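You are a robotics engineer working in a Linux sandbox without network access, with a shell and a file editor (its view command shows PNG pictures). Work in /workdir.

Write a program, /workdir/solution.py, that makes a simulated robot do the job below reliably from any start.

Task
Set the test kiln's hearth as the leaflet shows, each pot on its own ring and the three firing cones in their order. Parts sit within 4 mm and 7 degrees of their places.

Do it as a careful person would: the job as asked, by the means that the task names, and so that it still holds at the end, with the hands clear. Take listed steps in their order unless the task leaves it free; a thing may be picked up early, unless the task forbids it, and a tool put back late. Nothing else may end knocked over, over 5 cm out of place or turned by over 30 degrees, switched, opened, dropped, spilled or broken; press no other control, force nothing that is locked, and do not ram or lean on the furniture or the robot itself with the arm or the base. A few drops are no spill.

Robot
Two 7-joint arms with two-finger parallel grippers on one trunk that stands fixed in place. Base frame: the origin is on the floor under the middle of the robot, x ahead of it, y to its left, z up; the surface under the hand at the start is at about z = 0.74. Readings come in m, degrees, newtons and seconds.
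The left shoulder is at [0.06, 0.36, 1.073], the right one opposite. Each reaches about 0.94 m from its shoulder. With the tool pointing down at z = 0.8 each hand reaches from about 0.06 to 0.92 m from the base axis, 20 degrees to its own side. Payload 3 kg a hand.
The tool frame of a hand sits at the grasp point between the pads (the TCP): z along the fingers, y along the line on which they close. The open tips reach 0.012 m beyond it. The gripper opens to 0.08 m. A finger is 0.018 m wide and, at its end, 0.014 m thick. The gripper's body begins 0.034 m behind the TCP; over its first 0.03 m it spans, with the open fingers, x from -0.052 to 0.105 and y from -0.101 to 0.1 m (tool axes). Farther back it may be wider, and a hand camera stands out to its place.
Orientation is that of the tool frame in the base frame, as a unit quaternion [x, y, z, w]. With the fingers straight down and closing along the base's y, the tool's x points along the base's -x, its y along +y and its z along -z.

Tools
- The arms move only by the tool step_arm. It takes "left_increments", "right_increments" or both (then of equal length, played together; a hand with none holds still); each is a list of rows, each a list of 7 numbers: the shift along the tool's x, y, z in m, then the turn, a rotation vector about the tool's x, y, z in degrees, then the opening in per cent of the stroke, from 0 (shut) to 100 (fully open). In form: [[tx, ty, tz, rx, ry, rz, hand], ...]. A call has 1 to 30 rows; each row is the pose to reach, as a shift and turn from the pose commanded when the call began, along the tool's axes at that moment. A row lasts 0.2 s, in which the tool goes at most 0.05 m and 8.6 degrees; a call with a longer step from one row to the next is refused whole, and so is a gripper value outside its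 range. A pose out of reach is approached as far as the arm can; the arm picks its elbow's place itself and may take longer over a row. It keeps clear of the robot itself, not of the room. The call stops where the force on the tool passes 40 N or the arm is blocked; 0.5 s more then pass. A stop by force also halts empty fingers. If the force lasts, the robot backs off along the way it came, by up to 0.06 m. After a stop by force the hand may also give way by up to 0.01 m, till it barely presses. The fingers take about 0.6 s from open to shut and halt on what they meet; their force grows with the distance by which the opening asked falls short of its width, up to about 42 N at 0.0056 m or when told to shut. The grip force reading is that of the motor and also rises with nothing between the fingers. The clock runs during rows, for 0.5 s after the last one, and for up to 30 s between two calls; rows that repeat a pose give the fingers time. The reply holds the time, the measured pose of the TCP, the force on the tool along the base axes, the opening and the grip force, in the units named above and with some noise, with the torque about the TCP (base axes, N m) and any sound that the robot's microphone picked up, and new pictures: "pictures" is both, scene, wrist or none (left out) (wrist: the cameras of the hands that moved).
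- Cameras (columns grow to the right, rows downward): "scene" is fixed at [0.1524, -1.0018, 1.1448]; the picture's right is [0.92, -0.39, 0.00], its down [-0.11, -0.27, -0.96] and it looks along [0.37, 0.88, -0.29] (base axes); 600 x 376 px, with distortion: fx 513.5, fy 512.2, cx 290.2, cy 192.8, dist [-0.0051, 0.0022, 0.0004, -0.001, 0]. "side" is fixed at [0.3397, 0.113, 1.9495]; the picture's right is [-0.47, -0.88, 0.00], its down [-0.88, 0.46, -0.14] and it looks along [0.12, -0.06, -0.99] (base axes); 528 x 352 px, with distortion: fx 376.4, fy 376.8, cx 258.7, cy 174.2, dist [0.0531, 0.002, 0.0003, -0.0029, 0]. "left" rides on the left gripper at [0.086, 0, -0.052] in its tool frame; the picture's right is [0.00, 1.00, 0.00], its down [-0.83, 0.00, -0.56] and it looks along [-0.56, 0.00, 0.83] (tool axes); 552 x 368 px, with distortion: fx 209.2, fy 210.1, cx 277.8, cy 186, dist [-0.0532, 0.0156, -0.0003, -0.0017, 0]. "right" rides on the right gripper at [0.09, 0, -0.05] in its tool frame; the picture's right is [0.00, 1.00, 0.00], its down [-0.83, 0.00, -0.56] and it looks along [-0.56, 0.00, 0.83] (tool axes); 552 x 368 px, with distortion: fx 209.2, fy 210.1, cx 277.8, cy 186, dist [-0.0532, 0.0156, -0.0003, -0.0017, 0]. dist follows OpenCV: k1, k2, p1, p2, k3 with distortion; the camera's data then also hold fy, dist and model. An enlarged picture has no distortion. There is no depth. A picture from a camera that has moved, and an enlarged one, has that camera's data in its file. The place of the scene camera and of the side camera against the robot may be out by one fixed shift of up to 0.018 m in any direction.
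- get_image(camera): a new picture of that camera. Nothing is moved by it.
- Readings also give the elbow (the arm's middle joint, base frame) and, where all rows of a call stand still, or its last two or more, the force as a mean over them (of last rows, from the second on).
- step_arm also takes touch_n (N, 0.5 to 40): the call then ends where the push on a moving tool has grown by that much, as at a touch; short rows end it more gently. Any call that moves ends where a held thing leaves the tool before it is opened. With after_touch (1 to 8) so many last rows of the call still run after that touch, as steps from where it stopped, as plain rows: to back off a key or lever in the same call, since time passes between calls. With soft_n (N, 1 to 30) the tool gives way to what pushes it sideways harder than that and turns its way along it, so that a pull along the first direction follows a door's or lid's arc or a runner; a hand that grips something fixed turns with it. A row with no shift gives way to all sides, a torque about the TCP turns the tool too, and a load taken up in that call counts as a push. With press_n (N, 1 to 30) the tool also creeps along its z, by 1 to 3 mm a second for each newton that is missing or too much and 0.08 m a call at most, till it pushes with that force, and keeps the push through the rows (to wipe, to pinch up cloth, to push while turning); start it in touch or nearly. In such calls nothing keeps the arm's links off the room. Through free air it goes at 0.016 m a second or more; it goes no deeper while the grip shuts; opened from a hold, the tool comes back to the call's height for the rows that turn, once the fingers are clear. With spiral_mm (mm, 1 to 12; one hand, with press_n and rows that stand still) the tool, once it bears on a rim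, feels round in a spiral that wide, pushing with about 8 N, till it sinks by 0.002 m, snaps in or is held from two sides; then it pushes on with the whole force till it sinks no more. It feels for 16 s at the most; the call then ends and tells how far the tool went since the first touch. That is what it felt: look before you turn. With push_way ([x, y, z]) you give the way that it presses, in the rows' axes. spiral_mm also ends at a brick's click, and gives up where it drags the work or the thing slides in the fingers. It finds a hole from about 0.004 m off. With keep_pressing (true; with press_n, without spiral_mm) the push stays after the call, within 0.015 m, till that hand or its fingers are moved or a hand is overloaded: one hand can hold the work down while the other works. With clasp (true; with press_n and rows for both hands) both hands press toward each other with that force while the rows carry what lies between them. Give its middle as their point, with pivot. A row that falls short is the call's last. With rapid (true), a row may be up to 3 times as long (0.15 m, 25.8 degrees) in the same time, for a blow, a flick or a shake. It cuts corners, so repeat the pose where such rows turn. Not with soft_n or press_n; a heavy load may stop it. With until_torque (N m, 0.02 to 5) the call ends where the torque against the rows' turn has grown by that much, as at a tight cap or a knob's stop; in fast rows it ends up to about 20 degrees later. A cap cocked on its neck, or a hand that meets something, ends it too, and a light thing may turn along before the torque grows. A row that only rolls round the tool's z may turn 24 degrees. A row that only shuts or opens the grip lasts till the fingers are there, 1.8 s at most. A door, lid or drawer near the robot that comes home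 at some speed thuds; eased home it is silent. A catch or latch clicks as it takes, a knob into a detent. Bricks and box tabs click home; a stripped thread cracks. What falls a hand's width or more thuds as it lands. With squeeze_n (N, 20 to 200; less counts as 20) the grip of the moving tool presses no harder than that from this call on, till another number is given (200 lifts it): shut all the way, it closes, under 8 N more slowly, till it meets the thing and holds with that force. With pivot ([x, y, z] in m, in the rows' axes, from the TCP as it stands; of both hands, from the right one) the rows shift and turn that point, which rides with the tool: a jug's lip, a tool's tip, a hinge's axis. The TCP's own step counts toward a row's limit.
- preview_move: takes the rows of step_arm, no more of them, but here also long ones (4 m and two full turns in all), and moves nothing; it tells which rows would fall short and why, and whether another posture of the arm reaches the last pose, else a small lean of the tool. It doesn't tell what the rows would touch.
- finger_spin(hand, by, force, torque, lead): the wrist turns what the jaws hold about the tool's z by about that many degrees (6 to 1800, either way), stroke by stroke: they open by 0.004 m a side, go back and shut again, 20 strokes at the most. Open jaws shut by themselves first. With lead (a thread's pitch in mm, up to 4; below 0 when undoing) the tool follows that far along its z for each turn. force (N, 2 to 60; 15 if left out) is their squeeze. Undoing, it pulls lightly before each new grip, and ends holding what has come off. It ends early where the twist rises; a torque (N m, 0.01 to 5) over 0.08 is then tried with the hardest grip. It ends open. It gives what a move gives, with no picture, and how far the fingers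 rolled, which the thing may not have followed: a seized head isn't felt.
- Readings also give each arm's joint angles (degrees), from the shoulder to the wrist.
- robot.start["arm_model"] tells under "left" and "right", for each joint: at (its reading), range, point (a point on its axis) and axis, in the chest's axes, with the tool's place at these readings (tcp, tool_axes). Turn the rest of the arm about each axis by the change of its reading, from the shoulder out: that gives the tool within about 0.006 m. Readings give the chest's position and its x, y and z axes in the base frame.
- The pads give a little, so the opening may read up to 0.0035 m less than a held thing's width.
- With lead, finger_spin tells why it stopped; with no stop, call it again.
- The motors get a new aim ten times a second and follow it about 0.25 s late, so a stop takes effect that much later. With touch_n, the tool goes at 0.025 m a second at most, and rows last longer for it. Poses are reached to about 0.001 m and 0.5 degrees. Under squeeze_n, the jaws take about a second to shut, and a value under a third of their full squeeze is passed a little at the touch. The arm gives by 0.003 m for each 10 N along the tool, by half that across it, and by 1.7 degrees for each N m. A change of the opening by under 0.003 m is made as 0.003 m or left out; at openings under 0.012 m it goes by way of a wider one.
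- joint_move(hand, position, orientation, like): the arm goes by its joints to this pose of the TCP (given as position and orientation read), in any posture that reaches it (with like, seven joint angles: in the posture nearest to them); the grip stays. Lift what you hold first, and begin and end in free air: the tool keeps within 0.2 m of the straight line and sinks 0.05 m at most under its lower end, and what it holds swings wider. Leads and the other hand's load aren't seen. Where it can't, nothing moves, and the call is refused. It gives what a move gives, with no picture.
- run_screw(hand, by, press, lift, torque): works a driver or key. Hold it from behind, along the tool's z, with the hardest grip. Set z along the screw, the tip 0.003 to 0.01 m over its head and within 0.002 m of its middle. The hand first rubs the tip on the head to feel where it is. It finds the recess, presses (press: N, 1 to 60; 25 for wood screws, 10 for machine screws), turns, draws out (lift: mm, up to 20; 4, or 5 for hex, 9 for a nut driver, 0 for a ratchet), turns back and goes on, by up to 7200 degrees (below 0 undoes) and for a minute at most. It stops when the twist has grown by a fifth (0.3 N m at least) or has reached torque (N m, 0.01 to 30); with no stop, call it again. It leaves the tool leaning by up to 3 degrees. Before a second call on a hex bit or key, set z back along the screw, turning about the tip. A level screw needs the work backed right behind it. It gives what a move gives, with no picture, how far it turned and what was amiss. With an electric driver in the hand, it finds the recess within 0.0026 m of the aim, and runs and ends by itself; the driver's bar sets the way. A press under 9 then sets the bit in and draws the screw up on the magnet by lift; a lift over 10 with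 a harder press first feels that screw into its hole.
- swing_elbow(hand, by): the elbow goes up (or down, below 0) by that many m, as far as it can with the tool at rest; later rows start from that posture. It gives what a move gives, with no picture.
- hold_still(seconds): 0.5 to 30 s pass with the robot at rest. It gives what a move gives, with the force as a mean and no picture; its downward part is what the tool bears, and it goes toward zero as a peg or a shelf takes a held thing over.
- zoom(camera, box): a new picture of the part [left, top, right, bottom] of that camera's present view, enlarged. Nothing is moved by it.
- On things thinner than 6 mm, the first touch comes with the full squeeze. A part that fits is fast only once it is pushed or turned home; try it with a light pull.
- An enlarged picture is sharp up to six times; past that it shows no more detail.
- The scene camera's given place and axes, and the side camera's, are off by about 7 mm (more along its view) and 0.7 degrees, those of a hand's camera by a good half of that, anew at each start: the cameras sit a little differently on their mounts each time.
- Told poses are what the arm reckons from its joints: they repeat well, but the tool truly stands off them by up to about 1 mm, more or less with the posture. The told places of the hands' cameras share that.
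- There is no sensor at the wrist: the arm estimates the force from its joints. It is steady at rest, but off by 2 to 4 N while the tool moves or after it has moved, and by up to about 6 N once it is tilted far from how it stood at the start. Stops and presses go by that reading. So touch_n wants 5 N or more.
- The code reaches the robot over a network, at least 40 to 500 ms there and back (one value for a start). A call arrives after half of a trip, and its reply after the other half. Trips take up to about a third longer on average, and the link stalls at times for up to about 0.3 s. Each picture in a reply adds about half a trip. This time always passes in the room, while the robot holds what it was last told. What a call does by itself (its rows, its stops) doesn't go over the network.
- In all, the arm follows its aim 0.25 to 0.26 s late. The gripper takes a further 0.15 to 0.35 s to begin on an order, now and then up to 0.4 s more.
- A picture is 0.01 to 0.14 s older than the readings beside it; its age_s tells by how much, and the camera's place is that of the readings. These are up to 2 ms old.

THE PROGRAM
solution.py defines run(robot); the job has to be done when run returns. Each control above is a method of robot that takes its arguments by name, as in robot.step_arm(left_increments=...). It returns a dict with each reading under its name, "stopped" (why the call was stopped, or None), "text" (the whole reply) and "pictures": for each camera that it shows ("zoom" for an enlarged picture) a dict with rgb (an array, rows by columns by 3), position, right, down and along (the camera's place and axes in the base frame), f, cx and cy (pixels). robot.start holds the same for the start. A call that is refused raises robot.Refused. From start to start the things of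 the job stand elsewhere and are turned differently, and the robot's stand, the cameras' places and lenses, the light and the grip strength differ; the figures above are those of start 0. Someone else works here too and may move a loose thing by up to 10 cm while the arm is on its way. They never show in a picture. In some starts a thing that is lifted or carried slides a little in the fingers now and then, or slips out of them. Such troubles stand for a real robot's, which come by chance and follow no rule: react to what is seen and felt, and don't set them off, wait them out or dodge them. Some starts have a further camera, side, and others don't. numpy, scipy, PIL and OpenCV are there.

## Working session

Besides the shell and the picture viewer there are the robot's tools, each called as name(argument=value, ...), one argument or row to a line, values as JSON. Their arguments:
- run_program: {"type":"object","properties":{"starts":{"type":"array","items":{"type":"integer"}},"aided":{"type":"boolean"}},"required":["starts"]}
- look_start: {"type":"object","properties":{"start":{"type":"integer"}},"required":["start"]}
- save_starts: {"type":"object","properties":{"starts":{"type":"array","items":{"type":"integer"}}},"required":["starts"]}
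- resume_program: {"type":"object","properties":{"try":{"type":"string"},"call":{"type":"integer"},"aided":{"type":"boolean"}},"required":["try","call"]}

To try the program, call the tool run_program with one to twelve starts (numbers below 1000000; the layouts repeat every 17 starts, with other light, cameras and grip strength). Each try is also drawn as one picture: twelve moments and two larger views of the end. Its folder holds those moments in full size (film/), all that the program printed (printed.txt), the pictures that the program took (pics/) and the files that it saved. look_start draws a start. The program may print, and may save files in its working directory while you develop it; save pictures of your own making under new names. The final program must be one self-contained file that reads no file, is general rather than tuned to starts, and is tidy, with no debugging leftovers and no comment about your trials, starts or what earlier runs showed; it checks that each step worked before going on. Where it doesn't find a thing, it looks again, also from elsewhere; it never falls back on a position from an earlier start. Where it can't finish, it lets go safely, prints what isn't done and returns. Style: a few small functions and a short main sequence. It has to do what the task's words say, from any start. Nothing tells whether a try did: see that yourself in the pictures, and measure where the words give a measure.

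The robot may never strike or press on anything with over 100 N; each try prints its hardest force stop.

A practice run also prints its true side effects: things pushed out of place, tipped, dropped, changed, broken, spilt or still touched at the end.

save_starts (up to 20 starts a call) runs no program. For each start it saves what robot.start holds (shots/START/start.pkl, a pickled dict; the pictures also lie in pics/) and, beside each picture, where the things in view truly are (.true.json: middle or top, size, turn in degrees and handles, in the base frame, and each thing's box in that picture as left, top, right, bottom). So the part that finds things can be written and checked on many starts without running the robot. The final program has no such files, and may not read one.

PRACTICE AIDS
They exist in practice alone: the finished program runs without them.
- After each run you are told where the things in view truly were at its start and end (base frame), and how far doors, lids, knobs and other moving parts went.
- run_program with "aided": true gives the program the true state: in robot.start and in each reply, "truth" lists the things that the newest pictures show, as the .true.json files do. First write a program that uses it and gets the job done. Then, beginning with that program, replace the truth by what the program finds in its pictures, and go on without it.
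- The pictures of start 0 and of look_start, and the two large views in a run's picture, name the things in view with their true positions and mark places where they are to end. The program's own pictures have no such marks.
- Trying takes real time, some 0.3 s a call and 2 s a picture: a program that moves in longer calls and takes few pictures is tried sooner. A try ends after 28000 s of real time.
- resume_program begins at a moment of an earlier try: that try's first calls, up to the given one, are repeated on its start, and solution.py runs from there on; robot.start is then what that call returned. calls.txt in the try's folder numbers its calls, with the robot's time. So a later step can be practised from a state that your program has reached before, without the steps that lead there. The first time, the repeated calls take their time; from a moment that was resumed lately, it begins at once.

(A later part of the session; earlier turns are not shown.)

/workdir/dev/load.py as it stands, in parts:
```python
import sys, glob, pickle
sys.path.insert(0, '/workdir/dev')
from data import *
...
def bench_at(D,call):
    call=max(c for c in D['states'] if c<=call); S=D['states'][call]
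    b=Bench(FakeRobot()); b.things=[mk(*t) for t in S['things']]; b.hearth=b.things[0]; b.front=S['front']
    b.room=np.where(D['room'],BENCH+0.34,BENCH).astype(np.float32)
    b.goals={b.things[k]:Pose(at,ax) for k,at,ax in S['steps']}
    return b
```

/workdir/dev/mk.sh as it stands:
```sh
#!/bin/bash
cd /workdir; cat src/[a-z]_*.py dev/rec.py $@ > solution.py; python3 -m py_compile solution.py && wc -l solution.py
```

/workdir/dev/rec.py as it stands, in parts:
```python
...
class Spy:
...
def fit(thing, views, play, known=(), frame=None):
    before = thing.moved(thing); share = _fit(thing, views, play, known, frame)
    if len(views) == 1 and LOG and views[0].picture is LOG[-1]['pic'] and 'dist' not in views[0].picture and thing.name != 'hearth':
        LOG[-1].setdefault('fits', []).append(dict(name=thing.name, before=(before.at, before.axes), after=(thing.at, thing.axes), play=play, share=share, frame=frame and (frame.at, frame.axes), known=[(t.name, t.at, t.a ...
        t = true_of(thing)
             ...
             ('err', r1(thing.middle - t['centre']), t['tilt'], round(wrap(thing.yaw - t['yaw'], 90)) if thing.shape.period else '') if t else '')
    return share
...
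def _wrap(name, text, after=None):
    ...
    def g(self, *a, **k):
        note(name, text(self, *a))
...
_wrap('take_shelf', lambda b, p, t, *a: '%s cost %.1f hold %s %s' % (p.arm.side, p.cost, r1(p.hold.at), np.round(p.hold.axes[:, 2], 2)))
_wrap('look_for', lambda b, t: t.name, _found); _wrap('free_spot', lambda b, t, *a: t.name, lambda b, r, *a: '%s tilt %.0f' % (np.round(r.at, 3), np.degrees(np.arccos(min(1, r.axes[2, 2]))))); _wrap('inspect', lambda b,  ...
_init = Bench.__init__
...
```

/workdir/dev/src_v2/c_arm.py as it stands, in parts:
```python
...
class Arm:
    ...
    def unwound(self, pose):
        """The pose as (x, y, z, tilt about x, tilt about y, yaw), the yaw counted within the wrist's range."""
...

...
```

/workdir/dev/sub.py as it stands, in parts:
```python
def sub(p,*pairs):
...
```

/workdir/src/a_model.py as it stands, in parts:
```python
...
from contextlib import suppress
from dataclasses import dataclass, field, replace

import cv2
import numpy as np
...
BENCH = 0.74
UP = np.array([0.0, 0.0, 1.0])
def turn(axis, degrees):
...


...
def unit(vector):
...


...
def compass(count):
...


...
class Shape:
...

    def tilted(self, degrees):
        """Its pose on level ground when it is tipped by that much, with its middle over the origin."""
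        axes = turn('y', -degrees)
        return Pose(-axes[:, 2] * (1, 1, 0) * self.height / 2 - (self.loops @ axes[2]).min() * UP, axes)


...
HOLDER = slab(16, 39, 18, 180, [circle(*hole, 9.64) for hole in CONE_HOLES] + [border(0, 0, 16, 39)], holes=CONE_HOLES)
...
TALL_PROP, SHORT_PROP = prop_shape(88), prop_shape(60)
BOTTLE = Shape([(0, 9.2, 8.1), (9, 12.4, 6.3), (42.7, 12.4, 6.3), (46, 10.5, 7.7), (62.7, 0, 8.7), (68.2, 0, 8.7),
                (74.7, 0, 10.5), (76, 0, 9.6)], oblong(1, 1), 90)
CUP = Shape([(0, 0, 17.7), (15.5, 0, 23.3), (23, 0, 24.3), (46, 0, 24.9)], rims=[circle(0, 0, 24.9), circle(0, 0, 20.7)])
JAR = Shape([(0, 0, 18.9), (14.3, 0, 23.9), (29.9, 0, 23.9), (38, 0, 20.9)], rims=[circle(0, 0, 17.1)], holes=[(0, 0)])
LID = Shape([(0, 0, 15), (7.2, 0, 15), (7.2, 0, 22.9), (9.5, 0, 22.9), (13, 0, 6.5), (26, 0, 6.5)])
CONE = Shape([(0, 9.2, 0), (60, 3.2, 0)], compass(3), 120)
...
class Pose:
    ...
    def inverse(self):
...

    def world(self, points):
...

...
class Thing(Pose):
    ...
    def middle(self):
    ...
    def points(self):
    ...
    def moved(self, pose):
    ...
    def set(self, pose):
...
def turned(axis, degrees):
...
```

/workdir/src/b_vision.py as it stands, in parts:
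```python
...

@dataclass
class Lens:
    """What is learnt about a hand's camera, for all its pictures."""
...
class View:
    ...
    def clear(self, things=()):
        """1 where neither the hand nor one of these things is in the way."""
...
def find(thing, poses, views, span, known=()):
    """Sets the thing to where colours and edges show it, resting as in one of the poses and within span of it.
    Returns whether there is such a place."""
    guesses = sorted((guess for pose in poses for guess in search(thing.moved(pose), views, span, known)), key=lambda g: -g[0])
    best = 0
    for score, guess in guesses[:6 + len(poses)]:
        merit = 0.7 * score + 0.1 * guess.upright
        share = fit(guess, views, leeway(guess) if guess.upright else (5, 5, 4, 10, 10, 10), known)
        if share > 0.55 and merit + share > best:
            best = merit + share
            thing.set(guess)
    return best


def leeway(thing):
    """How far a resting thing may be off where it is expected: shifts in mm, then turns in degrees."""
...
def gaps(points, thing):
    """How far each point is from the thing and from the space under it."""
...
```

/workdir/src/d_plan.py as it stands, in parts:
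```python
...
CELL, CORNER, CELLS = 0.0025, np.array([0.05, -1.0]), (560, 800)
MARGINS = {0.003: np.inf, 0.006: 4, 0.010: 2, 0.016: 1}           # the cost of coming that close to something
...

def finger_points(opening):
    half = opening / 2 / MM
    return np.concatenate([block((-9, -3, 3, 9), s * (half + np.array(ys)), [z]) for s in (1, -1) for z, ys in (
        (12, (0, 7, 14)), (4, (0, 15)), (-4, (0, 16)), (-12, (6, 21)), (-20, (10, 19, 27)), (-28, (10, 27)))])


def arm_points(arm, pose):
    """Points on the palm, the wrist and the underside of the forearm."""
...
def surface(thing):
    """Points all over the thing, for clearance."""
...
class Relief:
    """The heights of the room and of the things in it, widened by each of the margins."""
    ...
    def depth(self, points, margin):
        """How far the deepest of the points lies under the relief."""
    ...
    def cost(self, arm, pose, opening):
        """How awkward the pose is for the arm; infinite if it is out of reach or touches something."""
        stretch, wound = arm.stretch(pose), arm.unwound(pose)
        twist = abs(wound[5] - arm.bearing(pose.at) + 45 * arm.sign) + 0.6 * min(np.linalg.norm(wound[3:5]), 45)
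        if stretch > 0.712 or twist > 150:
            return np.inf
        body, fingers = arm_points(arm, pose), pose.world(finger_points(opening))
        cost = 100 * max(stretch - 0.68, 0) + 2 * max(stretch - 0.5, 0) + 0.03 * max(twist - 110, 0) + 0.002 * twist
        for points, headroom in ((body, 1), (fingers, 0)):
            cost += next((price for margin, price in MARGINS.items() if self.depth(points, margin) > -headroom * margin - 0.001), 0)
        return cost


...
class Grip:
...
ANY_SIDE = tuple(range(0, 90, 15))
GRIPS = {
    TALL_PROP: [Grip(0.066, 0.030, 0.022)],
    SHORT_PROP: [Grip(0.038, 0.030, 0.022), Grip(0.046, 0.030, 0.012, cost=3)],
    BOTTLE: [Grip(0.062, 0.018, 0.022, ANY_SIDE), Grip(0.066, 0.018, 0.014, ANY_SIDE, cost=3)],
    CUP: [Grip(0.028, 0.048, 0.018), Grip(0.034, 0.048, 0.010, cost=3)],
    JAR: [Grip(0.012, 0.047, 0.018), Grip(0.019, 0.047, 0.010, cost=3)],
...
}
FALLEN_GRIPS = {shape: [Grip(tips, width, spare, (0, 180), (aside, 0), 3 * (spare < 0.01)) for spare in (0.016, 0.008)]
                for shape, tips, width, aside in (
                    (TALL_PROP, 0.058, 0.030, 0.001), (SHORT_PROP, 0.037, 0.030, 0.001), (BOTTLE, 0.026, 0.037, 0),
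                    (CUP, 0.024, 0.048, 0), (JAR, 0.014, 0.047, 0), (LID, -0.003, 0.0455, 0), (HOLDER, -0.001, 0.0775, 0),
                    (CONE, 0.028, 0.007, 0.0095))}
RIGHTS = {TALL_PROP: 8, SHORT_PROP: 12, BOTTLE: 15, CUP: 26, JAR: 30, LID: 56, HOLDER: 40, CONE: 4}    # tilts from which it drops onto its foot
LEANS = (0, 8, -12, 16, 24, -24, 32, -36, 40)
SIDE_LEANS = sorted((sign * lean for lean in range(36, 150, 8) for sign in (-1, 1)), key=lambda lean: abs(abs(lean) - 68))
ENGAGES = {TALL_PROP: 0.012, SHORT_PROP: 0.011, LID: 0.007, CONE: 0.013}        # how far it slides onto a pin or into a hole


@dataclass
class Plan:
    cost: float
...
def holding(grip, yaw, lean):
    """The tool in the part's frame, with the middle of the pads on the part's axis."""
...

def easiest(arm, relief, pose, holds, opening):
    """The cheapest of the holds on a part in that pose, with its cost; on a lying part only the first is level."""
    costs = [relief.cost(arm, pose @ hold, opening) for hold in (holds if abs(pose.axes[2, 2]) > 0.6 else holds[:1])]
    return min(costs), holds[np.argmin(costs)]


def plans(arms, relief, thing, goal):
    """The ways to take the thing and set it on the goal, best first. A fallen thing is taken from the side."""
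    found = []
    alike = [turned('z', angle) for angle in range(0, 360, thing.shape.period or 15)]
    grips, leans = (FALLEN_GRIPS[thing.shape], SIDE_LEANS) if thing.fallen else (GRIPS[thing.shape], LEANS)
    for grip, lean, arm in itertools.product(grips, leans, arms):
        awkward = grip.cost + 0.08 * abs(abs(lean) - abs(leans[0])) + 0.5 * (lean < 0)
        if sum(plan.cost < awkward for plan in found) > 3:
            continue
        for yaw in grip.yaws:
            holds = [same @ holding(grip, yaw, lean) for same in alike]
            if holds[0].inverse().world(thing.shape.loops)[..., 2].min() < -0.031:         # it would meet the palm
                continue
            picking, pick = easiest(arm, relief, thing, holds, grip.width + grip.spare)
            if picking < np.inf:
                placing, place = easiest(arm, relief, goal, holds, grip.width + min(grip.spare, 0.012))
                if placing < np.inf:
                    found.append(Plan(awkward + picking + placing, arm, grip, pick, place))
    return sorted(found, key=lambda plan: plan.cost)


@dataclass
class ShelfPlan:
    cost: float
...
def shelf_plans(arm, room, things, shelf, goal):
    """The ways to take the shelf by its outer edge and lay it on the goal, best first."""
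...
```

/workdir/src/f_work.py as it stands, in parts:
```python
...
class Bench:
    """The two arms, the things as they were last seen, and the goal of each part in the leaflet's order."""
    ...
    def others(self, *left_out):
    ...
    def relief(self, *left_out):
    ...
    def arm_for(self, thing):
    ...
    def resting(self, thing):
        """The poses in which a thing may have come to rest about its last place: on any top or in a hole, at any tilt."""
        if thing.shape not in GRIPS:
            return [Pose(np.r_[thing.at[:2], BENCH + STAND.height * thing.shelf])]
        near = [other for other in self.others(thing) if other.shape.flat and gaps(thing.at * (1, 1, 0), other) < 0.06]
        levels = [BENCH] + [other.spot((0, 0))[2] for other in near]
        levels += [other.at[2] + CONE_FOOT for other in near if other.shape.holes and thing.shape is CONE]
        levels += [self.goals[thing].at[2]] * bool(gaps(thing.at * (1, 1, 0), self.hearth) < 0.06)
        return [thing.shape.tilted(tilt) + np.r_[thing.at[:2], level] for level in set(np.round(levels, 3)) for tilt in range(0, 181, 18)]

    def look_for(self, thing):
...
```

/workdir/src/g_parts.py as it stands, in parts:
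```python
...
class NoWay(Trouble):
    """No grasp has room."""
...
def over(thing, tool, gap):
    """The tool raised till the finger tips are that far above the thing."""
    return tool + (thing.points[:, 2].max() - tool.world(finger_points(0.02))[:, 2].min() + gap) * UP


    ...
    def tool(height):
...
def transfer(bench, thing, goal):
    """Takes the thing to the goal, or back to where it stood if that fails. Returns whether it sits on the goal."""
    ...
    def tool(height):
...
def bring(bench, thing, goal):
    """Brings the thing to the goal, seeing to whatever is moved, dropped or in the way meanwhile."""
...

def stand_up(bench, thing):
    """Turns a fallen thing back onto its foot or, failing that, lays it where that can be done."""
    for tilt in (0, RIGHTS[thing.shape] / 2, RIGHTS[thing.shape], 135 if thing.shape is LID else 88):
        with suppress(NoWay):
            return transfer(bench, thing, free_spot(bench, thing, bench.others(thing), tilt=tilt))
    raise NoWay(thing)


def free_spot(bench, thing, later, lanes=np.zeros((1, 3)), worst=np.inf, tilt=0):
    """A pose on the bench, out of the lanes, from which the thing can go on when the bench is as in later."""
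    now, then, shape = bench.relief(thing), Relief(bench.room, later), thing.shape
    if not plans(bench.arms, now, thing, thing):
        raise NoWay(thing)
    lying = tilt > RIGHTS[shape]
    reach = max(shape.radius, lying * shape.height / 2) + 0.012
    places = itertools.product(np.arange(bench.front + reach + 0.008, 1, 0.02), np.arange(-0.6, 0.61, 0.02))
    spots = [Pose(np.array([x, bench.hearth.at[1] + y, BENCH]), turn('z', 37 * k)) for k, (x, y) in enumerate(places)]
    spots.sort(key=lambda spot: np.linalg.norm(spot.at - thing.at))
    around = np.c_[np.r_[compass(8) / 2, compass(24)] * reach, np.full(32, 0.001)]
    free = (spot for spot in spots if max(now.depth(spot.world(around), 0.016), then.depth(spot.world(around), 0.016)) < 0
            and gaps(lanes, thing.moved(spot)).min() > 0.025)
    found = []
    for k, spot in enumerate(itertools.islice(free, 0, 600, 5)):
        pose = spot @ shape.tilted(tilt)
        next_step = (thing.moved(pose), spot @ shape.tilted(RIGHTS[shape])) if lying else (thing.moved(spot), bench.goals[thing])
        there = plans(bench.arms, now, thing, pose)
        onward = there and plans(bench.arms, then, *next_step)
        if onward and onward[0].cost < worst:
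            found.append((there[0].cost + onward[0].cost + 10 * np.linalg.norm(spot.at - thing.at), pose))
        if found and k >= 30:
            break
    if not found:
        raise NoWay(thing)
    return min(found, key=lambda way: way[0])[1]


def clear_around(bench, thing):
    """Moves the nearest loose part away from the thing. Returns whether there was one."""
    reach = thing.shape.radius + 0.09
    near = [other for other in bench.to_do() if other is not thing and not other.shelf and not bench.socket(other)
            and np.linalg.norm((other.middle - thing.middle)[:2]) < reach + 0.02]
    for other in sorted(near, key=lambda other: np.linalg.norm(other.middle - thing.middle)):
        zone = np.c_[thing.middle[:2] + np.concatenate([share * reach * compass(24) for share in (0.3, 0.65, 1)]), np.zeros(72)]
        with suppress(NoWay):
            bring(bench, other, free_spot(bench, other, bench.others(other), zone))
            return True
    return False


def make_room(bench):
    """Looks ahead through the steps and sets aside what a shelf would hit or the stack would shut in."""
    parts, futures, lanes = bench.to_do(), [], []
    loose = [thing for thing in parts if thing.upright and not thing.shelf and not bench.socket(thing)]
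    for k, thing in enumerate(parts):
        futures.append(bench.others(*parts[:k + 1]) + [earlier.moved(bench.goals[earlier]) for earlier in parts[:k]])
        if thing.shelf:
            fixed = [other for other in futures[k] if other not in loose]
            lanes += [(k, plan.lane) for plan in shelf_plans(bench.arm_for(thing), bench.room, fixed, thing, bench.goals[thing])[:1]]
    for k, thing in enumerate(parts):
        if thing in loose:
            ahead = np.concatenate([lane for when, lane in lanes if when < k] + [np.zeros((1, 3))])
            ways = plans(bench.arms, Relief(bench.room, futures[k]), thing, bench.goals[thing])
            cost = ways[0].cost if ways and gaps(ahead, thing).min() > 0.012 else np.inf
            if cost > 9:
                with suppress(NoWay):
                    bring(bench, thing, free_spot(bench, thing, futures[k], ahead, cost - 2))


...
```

View /tmp/m.png

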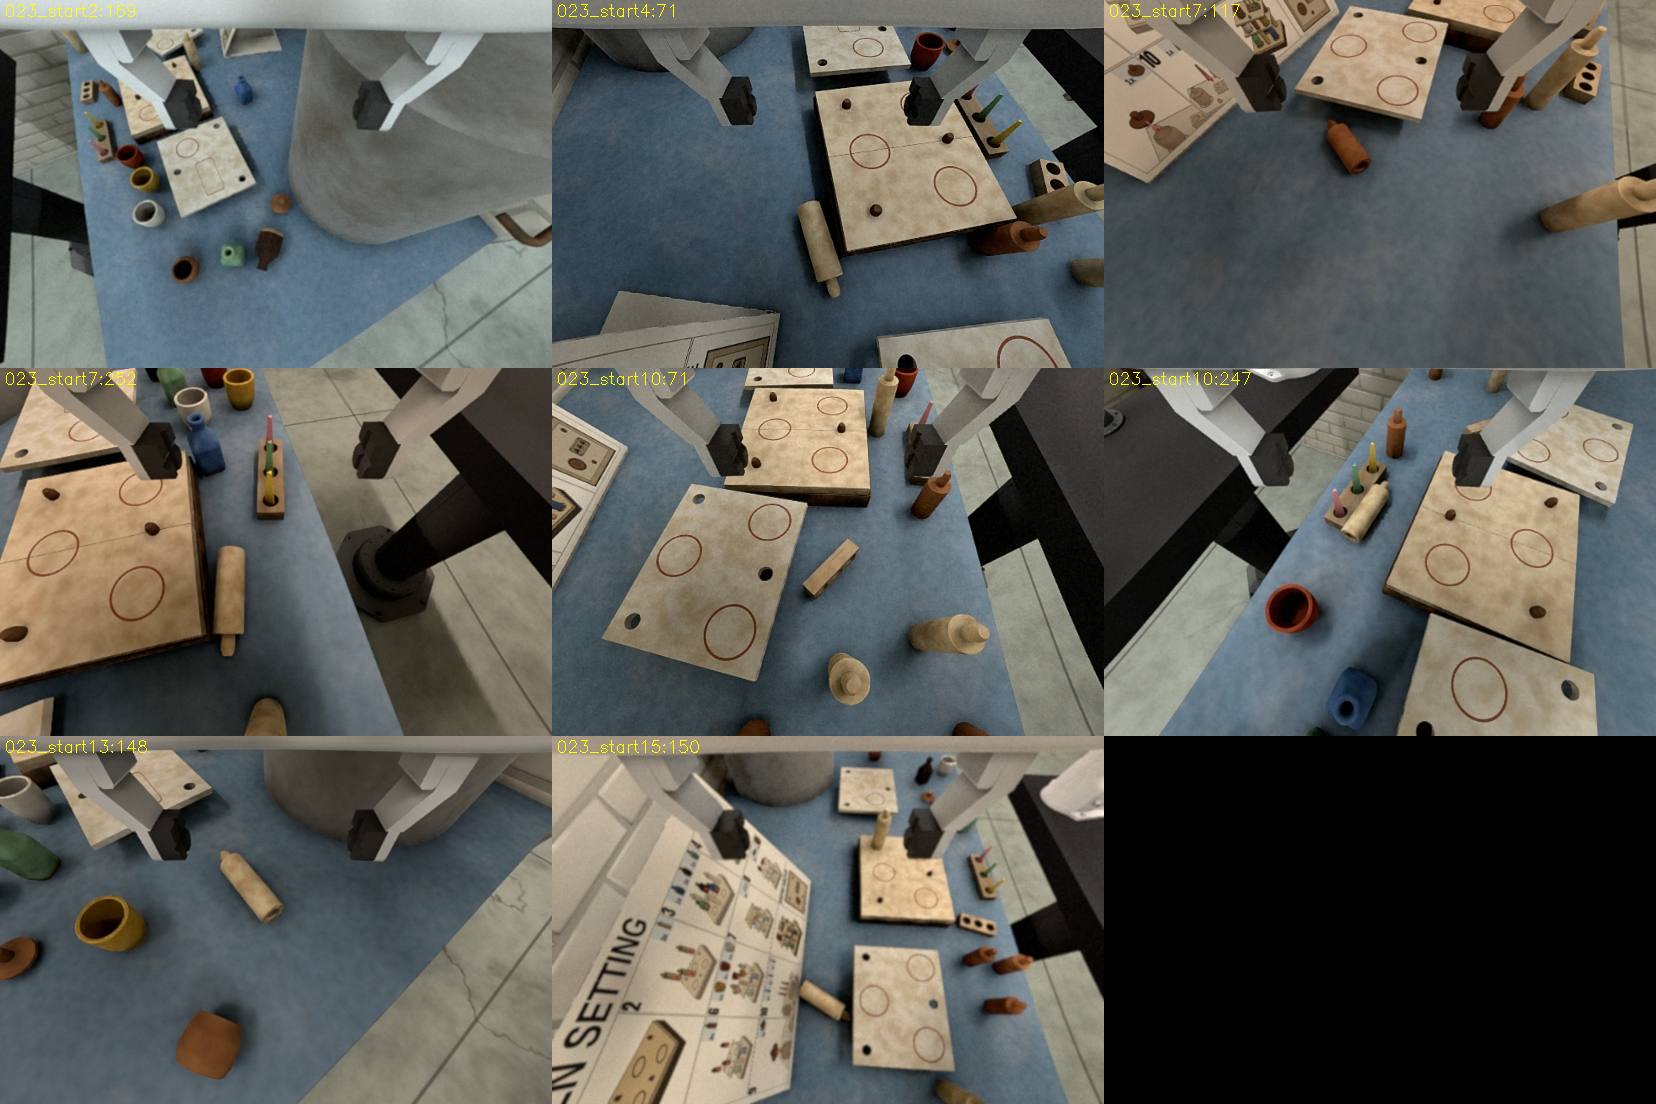

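```bash
cd /workdir && cat > /tmp/e.py <<'E'
import sys,re; sys.path.insert(0,'/workdir/dev')
from sub import sub
sub('src/a_model.py',
('''from dataclasses import dataclass, field, replace
''','''from dataclasses import dataclass, field, replace
from functools import cache
'''),
('''    def tilted(self, degrees):
        """Its pose on level ground when it is tipped by that much, with its middle over the origin."""
        axes = turn('y', -degrees)
''','''    def tilted(self, degrees, roll=0):
        """Its pose on level ground when it is tipped by that much, with its middle over the origin."""
        axes = turn('y', -degrees) @ turn('z', roll)
'''))
sub('src/b_vision.py',
('''        merit = 0.7 * score + 0.1 * guess.upright
        share = fit(guess, views, leeway(guess) if guess.upright else (5, 5, 4, 10, 10, 10), known)
''','''        square = np.isclose(guess.axes[2, 2], round(guess.axes[2, 2]))        # it stands or lies flat, and doesn't lean
        merit = 0.7 * score + 0.1 * square
        share = fit(guess, views, leeway(guess) if square else (5, 5, 4, 10, 10, 10), known)
'''))
s=open('src/d_plan.py').read()
a=s.index('FALLEN_GRIPS = {'); b=s.index('RIGHTS = {')
s=s[:a]+'''FALLEN_GRIPS = {
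    TALL_PROP: [Grip(0.060, 0.030, 0.016), Grip(0.060, 0.030, 0.006, cost=3), Grip(0.030, 0.030, 0.010, cost=2),
                Grip(0.004, 0.030, 0.010, cost=4), Grip(0.090, 0.013, 0.006, cost=5)],
    SHORT_PROP: [Grip(0.037, 0.030, 0.016), Grip(0.037, 0.030, 0.006, cost=3), Grip(0.006, 0.030, 0.010, cost=3),
                 Grip(0.062, 0.013, 0.006, cost=4)],
    BOTTLE: [Grip(0.059, 0.018, 0.018, ANY_SIDE), Grip(0.020, 0.037, 0.012, cost=2)],
    CUP: [Grip(0.024, 0.048, 0.016), Grip(0.024, 0.048, 0.006, cost=3)],
    JAR: [Grip(0.014, 0.047, 0.016), Grip(0.014, 0.047, 0.006, cost=3)],
    LID: [Grip(-0.003, 0.0455, 0.014)],
    HOLDER: [Grip(-0.001, 0.0775, 0.0025, centre=(0.004, 0))],
    CONE: [Grip(0.028, 0.007, 0.016, centre=(0.0095, 0))],
}
'''+s[b:]
a=s.index('def easiest('); b=s.index('@dataclass\nclass ShelfPlan')
s=s[:a]+'''def easiest(arm, relief, pose, holds, opening):
    """The cheapest of the holds on a part in that pose, with its cost. The fingers should close on a level."""
    costs = [relief.cost(arm, tool, opening) + 6 * abs(tool.axes[2, 1]) for tool in (pose @ hold for hold in holds)]
    return min(costs), holds[np.argmin(costs)]


def plans(arms, relief, thing, goal):
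    """The ways to take the thing and set it on the goal, best first. A fallen thing is taken from the side."""
    alike = [turned('z', angle) for angle in range(0, 360, thing.shape.period or 15)]
    plumb = goal.inverse() @ Pose(thing.moved(goal).middle)
    ends, found = [plumb @ same @ plumb.inverse() for same in alike], []
    grips, leans = (FALLEN_GRIPS[thing.shape], SIDE_LEANS) if thing.fallen else (GRIPS[thing.shape], LEANS)
    for grip, lean, arm in itertools.product(grips, leans, arms):
        awkward = grip.cost + 0.08 * abs(abs(lean) - abs(leans[0])) + 0.5 * (lean < 0)
        if sum(plan.cost < awkward for plan in found) > 3:
            continue
        for yaw in grip.yaws:
            hold = holding(grip, yaw + 180 * (thing.fallen and lean > 0), lean)
            if hold.inverse().world(thing.shape.loops)[..., 2].min() < -0.031:             # it would meet the palm
                continue
            picking, pick = easiest(arm, relief, thing, [same @ hold for same in alike], grip.width + grip.spare)
            if picking < np.inf:
                placing, place = easiest(arm, relief, goal, [end @ hold for end in ends], grip.width + min(grip.spare, 0.012))
                if placing < np.inf:
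                    found.append(Plan(awkward + picking + placing, arm, grip, pick, place))
    return sorted(found, key=lambda plan: plan.cost)


'''+s[b:]
open('src/d_plan.py','w').write(s)
sub('src/d_plan.py',
('''def finger_points(''','''@cache
def finger_points('''),
('''        stretch, wound = arm.stretch(pose), arm.unwound(pose)
''','''        fingers = pose.world(finger_points(opening))
        if self.depth(fingers, min(MARGINS)) > -0.001 or np.linalg.norm(pose.at - 0.207 * pose.axes[:, 2] - arm.shoulder) > 0.8:
            return np.inf
        stretch, wound = arm.stretch(pose), arm.unwound(pose)
'''),
('''        body, fingers = arm_points(arm, pose), pose.world(finger_points(opening))
''',''''''),
('''        for points, headroom in ((body, 1), (fingers, 0)):''','''        for points, headroom in ((arm_points(arm, pose), 1), (fingers, 0)):'''))
sub('src/f_work.py',
('''        return [thing.shape.tilted(tilt) + np.r_[thing.at[:2], level] for level in set(np.round(levels, 3)) for tilt in range(0, 181, 18)]
''','''        ways = [thing.shape.tilted(tilt) for tilt in range(0, 181, 18)] + [BOTTLE.tilted(90, 45)] * (thing.shape is BOTTLE)
        return [way + np.r_[thing.at[:2], level] for level in set(np.round(levels, 3)) for way in ways]
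'''))
s=open('src/g_parts.py').read()
a=s.index('def stand_up('); b=s.index('def clear_around(')
s=s[:a]+'''def stand_up(bench, thing):
    """Turns a fallen thing back onto its foot or, failing that, lays it where that can be done."""
    for pose in itertools.islice(free_spots(bench, thing, bench.others(thing)), 6):
        with suppress(NoWay):
            return transfer(bench, thing, pose)
    raise NoWay(thing)


def open_bench(bench, thing, reliefs, lanes):
    """Places on the bench with room for the thing, out of the lanes; the nearest first."""
    reach = max(thing.shape.radius, thing.fallen * thing.shape.height / 2) + 0.012
    around = np.c_[np.r_[compass(8) / 2, compass(24)] * reach, np.full(32, 0.001)]
    places = itertools.product(np.arange(bench.front + reach + 0.008, 1, 0.02), np.arange(-0.6, 0.61, 0.02))
    spots = [Pose(np.array([x, bench.hearth.at[1] + y, BENCH]), turn('z', 37 * k)) for k, (x, y) in enumerate(places)]
    return [spot for spot in sorted(spots, key=lambda spot: np.linalg.norm(spot.at - thing.at))
            if max(relief.depth(spot.world(around), 0.016) for relief in reliefs) < 0 and gaps(lanes, thing.moved(spot)).min() > 0.025]


def free_spots(bench, thing, later, lanes=np.zeros((1, 3)), worst=np.inf):
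    """Poses on the bench, best first, from which the thing can go on when the bench is as in later."""
    now, then, shape = bench.relief(thing), Relief(bench.room, later), thing.shape
    tilts = (0, RIGHTS[shape] / 2, RIGHTS[shape], 135 if shape is LID else 88) if thing.fallen else (0,)
    spots = open_bench(bench, thing, (now, then), lanes) if plans(bench.arms, now, thing, thing) else []
    found = []
    for k, spot in enumerate(spots[:600:5]):
        for rank, tilt in enumerate(tilts):
            pose = spot @ shape.tilted(tilt)
            there = plans(bench.arms, now, thing, pose)
            step = (thing.moved(pose), spot @ shape.tilted(tilts[1])) if rank == 3 else (thing.moved(spot), bench.goals[thing])
            onward = there and plans(bench.arms, then, *step)
            if onward and onward[0].cost < worst:
                found.append((there[0].cost + onward[0].cost + 2 * rank + 10 * np.linalg.norm(spot.at - thing.at), pose))
        if any(cost < 5 + 0.6 * k for cost, _ in found):
            break
    if not found:
        raise NoWay(thing)
    return [pose for _, pose in sorted(found, key=lambda way: way[0])]


'''+s[b:]
open('src/g_parts.py','w').write(s)
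sub('src/g_parts.py',
('itertools.islice(free_spots(bench, thing, bench.others(thing)), 6)','free_spots(bench, thing, bench.others(thing))[:6]'),
('free_spot(bench, other, bench.others(other), zone))','free_spots(bench, other, bench.others(other), zone)[0])'),
('free_spot(bench, thing, futures[k], ahead, cost - 2))','free_spots(bench, thing, futures[k], ahead, cost - 2)[0])'),
('''    """The tool raised till the finger tips are that far above the thing."""
    return tool + (thing.points[:, 2].max() - tool.world(finger_points(0.02))[:, 2].min() + gap) * UP
''','''    """The tool raised, with the fingers sliding past the thing, till their tips are that far clear of it."""
    way = unit(UP - tool.axes[2, 1] * tool.axes[:, 1])
    return tool + ((thing.points @ way).max() - (tool.world(finger_points(0.02)) @ way).min() + gap) * way
'''))
sub('dev/rec.py',("_wrap('free_spot', lambda b, t, *a: t.name, lambda b, r, *a: '%s tilt %.0f' % (np.round(r.at, 3), np.degrees(np.arccos(min(1, r.axes[2, 2])))))","_wrap('free_spots', lambda b, t, *a: t.name, lambda b, r, *a: '%s tilt %.0f' % (np.round(r[0].at, 3), np.degrees(np.arccos(min(1, r[0].axes[2, 2])))))"))
E
python3 /tmp/e.py && cat > dev/fake.py <<'E'
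# offline planning: the robot is replaced by book-keeping
from load import *
import load, time
LINE=[]
def tilt_of(p): return np.degrees(np.arccos(np.clip(p.axes[2,2],-1,1)))
def fake_transfer(b,t,g):
    P=plans(b.arms,b.relief(t),t,g)
    if not P: raise NoWay(t)
    p=P[0]; end=g@p.place@p.pick.inverse(); aside=g is not b.goals[t]
    if aside or p.cost>9: LINE.append('%s%s c%.0f'%(t.name,' ->%.0f (%.2f %.2f)'%(tilt_of(g),*g.at[:2]) if aside else '',p.cost))
    t.set(end)
    if 1<tilt_of(g)<70: t.set(Pose(np.r_[t.middle[:2],BENCH]))
    elif tilt_of(g)>70: t.set(Pose(t.middle*(1,1,0)+BENCH*UP,turn('z',np.degrees(np.arctan2(-t.axes[1,2],-t.axes[0,2]))))@t.shape.tilted(tilt_of(g)))
    return True
def fake_shelf(b,t,g):
    P=shelf_plans(b.arm_for(t),b.room,b.others(t),t,g)
    if not P: raise NoWay(t)
    t.set(g); return True
load.transfer=fake_transfer; load.lay_shelf=fake_shelf
Bench.park=lambda s:None; Bench.inspect=lambda s,p:None
def layouts():
    out={}
    for d in sorted(glob.glob('/workdir/runs/02[123]_start*')): out[int(d.split('start')[1])%17]=d
    return out
def small(d):
    D=pickle.load(open(d+'/log.pkl','rb')); return dict(states={0:D['states'][min(D['states'])]},room=D['room'])
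def collides(b,t,margin=0.003):
    P=surface(t); P=P[P[:,2]<BENCH+0.034]; H=Relief(b.room,[o for o in b.others(t) if not o.shelf]).widened[margin]
    i,j=np.clip(np.rint((P[:,:2]-CORNER)/CELL),0,np.array(CELLS)-1).astype(int).T
    return (H[i,j]>BENCH+0.001).any() or P[:,0].min()<b.front or (tilt_of(t)<5 and b.relief(t).depth(surface(t)+0.001*UP,margin)>0)
E
cat > dev/t11.py <<'E'
from fake import *
seed=int(sys.argv[1]); rng=np.random.default_rng(seed); L={k:small(d) for k,d in layouts().items()}
for n in range(int(sys.argv[2])):
    k=rng.choice(list(L)); b=bench_at(L[k],0); parts=list(b.goals)
    i=rng.choice([0,1,2,0,1,2,7,8,9,7,8,9,3,10,11,12,15]); t=parts[i]
    for e in parts[:i]: e.set(b.goals[e])
    if not plans(b.arms,b.relief(t),t,b.goals[t]): continue
    at=t.at.copy()
    for _ in range(50):
        a=rng.uniform(0,360); R=turn('z',a); d=-R[:,0]*rng.uniform(0.02,0.06)+R[:,1]*rng.normal(0,0.015)
        t.set(Pose(at+d,R)@t.shape.tilted({CUP:76,JAR:83}.get(t.shape,90)))
        if not collides(b,t): break
    else: continue
    LINE.clear(); t0=time.time(); m=t.middle.copy(); P=Pose(t.at,t.axes)
    try: bring(b,t,b.goals[t]); res='ok'
    except Trouble as e: res='FAIL'; pickle.dump((k,i,P.at,P.axes),open('/tmp/fail_%d_%d.pkl'%(seed,n),'wb'))
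    print(seed,n,'L%d'%k,t.name,np.round(m[:2],2),res,LINE,round(time.time()-t0),flush=True)
E
cd dev && (OMP_NUM_THREADS=1 timeout 560 python3 t11.py 1 30 > /tmp/o1 2>&1 & OMP_NUM_THREADS=1 timeout 560 python3 t11.py 2 30 > /tmp/o2 2>&1; wait); cat /tmp/o1 /tmp/o2 | cut -c1-200
```

```text
1 0 L3 short prop [0.6  0.52] ok ['short prop ->0 (0.64 0.50) c4'] 2
1 1 L9 tall prop [0.51 0.18] ok ['tall prop ->4 (0.46 0.20) c5'] 11
1 2 L6 short prop [ 0.55 -0.05] FAIL [] 0
1 3 L0 tall prop [0.77 0.11] ok ['short prop ->0 (0.79 -0.16) c6', 'tall prop ->88 (0.79 0.41) c5', 'tall prop ->88 (0.78 0.49) c2', 'tall prop ->88 (0.69 0.57) c2', 'tall prop ->0 (0.60 0.56) c7'] 53
1 4 L8 yellow cup [ 0.52 -0.48] ok ['yellow cup ->0 (0.54 -0.48) c2'] 2
1 5 L1 tall prop [0.57 0.29] ok ['tall prop ->88 (0.55 0.48) c14', 'tall prop ->0 (0.60 0.53) c2'] 32
1 6 L10 tall prop [0.43 0.37] ok ['tall prop ->88 (0.49 0.30) c8', 'tall prop ->0 (0.40 0.31) c5'] 27
1 7 L15 short prop [0.48 0.31] ok ['short prop ->0 (0.48 0.28) c4'] 2
1 8 L1 tall prop [0.43 0.13] ok ['cone holder ->0 (0.47 0.55) c8', 'tall prop ->88 (0.55 0.39) c5', 'tall prop ->0 (0.56 0.63) c6'] 34
1 9 L11 tall prop [0.58 0.06] FAIL ['tall prop ->0 (0.51 -0.07) c0', 'tall prop ->88 (0.64 -0.59) c5', 'tall prop ->88 (0.64 -0.59) c1', 'tall prop ->88 (0.64 -0.59) c1', 'tall prop ->88 (0.64 -0.59) 
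1 10 L12 short prop [0.53 0.46] ok ['short prop ->0 (0.55 0.44) c4'] 2
1 11 L11 tall prop [0.61 0.06] ok ['tall prop ->0 (0.51 -0.05) c0', 'short prop ->0 (0.51 0.17) c0', 'tall prop ->0 (0.55 0.05) c11'] 17
1 12 L2 yellow cup [ 0.55 -0.27] FAIL [] 0
1 13 L11 tall prop [ 0.56 -0.03] ok ['tall prop ->0 (0.55 -0.55) c8'] 25
1 14 L12 black bottle [ 0.83 -0.42] FAIL [] 0
1 15 L0 short prop [0.4  0.25] ok ['short prop ->88 (0.40 0.22) c6', 'short prop ->0 (0.41 0.18) c3'] 23
1 16 L11 tall prop [ 0.57 -0.  ] ok ['tall prop ->0 (0.51 0.21) c0', 'tall prop ->0 (0.55 -0.53) c4'] 25
1 17 L0 tall prop [0.74 0.12] ok ['tall prop ->8 (0.69 0.42) c9'] 17
1 18 L2 white cup [ 0.56 -0.38] FAIL ['yellow cup ->0 (0.44 -0.25) c0', 'jar ->0 (0.56 -0.55) c0'] 1
1 19 L2 tall prop [0.45 0.29] ok ['tall prop ->0 (0.45 0.41) c4'] 3
1 20 L4 jar [ 0.73 -0.47] ok ['jar ->15 (0.72 -0.48) c5'] 10
1 21 L7 short prop [0.63 0.32] ok ['short prop ->0 (0.66 0.31) c4'] 2
1 22 L5 tall prop [0.57 0.11] ok ['tall prop ->0 (0.52 0.25) c0', 'tall prop ->88 (0.53 0.40) c12', 'tall prop ->88 (0.52 0.43) c3', 'tall prop ->88 (0.46 0.42) c0', 'tall prop ->0 (0.45 0.49) c4'] 49
1 23 L11 short prop [0.56 0.3 ] ok ['short prop ->0 (0.58 0.25) c4'] 2
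1 24 L8 short prop [0.57 0.2 ] ok ['short prop ->0 (0.60 0.24) c4'] 3
1 25 L7 tall prop [0.57 0.46] ok ['tall prop ->0 (0.59 0.41) c2'] 1
1 26 L7 tall prop [0.55 0.11] ok ['tall prop ->88 (0.59 0.48) c9', 'tall prop ->88 (0.55 0.52) c3', 'tall prop ->0 (0.55 0.59) c3'] 42
1 27 L10 short prop [0.42 0.42] ok ['short prop ->6 (0.39 0.45) c5'] 12
1 28 L12 tall prop [0.52 0.08] ok ['tall prop ->0 (0.52 0.60) c11'] 26
2 0 L10 tall prop [0.48 0.31] ok ['tall prop ->0 (0.42 0.33) c7'] 8
2 1 L1 short prop [0.42 0.22] ok ['short prop ->0 (0.41 0.19) c6'] 5
2 2 L5 tall prop [0.57 0.16] ok ['tall prop ->88 (0.67 0.50) c9', 'tall prop ->0 (0.65 0.45) c2'] 21
2 3 L1 short prop [0.54 0.22] ok ['short prop ->88 (0.41 0.36) c8', 'short prop ->0 (0.43 0.39) c3'] 18
2 4 L5 short prop [0.49 0.05] ok ['short prop ->88 (0.50 0.06) c5', 'short prop ->12 (0.44 0.06) c5'] 35
2 5 L3 white cup [ 0.56 -0.28] ok ['white cup ->13 (0.52 -0.24) c2'] 6
2 6 L15 white cup [ 0.49 -0.48] ok ['white cup ->13 (0.47 -0.48) c3'] 5
2 7 L8 short prop [0.59 0.22] ok ['short prop ->0 (0.58 0.22) c7'] 12
2 8 L3 short prop [0.68 0.5 ] ok ['short prop ->88 (0.62 0.45) c0', 'short prop ->12 (0.58 0.51) c3'] 23
2 9 L2 short prop [0.46 0.02] ok ['cone holder ->0 (0.44 0.19) c1', 'short prop ->0 (0.46 0.03) c6'] 10
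2 10 L8 short prop [ 0.6  -0.05] FAIL [] 0
2 11 L8 short prop [0.51 0.14] ok ['short prop ->0 (0.54 0.18) c4'] 5
2 12 L6 short prop [0.61 0.19] FAIL ['short prop ->88 (0.62 0.18) c4', 'short prop ->88 (0.61 0.24) c4', 'short prop ->88 (0.55 0.27) c0', 'short prop ->88 (0.60 0.31) c0', 'short prop ->88 (0.62 0.35
2 13 L12 short prop [0.48 0.23] ok ['short prop ->0 (0.49 0.24) c4'] 5
2 14 L15 tall prop [0.79 0.05] FAIL [] 0
2 15 L15 tall prop [0.8  0.09] FAIL ['tall prop ->0 (0.80 0.24) c3'] 1
2 16 L3 tall prop [0.52 0.35] ok ['tall prop ->0 (0.67 0.30) c5'] 9
2 17 L13 short prop [0.54 0.2 ] ok ['short prop ->0 (0.49 0.16) c4'] 5
2 18 L13 tall prop [0.6  0.07] ok ['tall prop ->0 (0.56 0.10) c13'] 19
2 19 L12 tall prop [0.53 0.22] ok ['tall prop ->0 (0.62 0.22) c7'] 10
2 20 L15 short prop [0.44 0.32] ok ['short prop ->0 (0.46 0.30) c4'] 3
2 21 L9 tall prop [0.76 0.04] FAIL [] 0
2 22 L3 short prop [0.55 0.49] ok ['short prop ->88 (0.57 0.50) c9', 'short prop ->0 (0.58 0.42) c9'] 35
2 23 L5 red cup [ 0.6  -0.24] FAIL ['yellow cup ->0 (0.48 -0.37) c0'] 1
2 24 L1 yellow cup [ 0.51 -0.1 ] FAIL [] 0
2 25 L3 short prop [0.58 0.36] ok ['short prop ->88 (0.52 0.32) c1', 'short prop ->88 (0.64 0.32) c0', 'short prop ->88 (0.68 0.34) c0', 'short prop ->0 (0.72 0.42) c3'] 44
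2 26 L12 yellow cup [ 0.59 -0.24] FAIL [] 0
2 27 L4 short prop [0.41 0.35] ok ['short prop ->0 (0.44 0.32) c4'] 2
2 28 L4 jar [ 0.72 -0.56] ok ['jar ->30 (0.72 -0.53) c3'] 10
2 29 L1 short prop [0.42 0.26] ok ['short prop ->0 (0.45 0.27) c4'] 3
```

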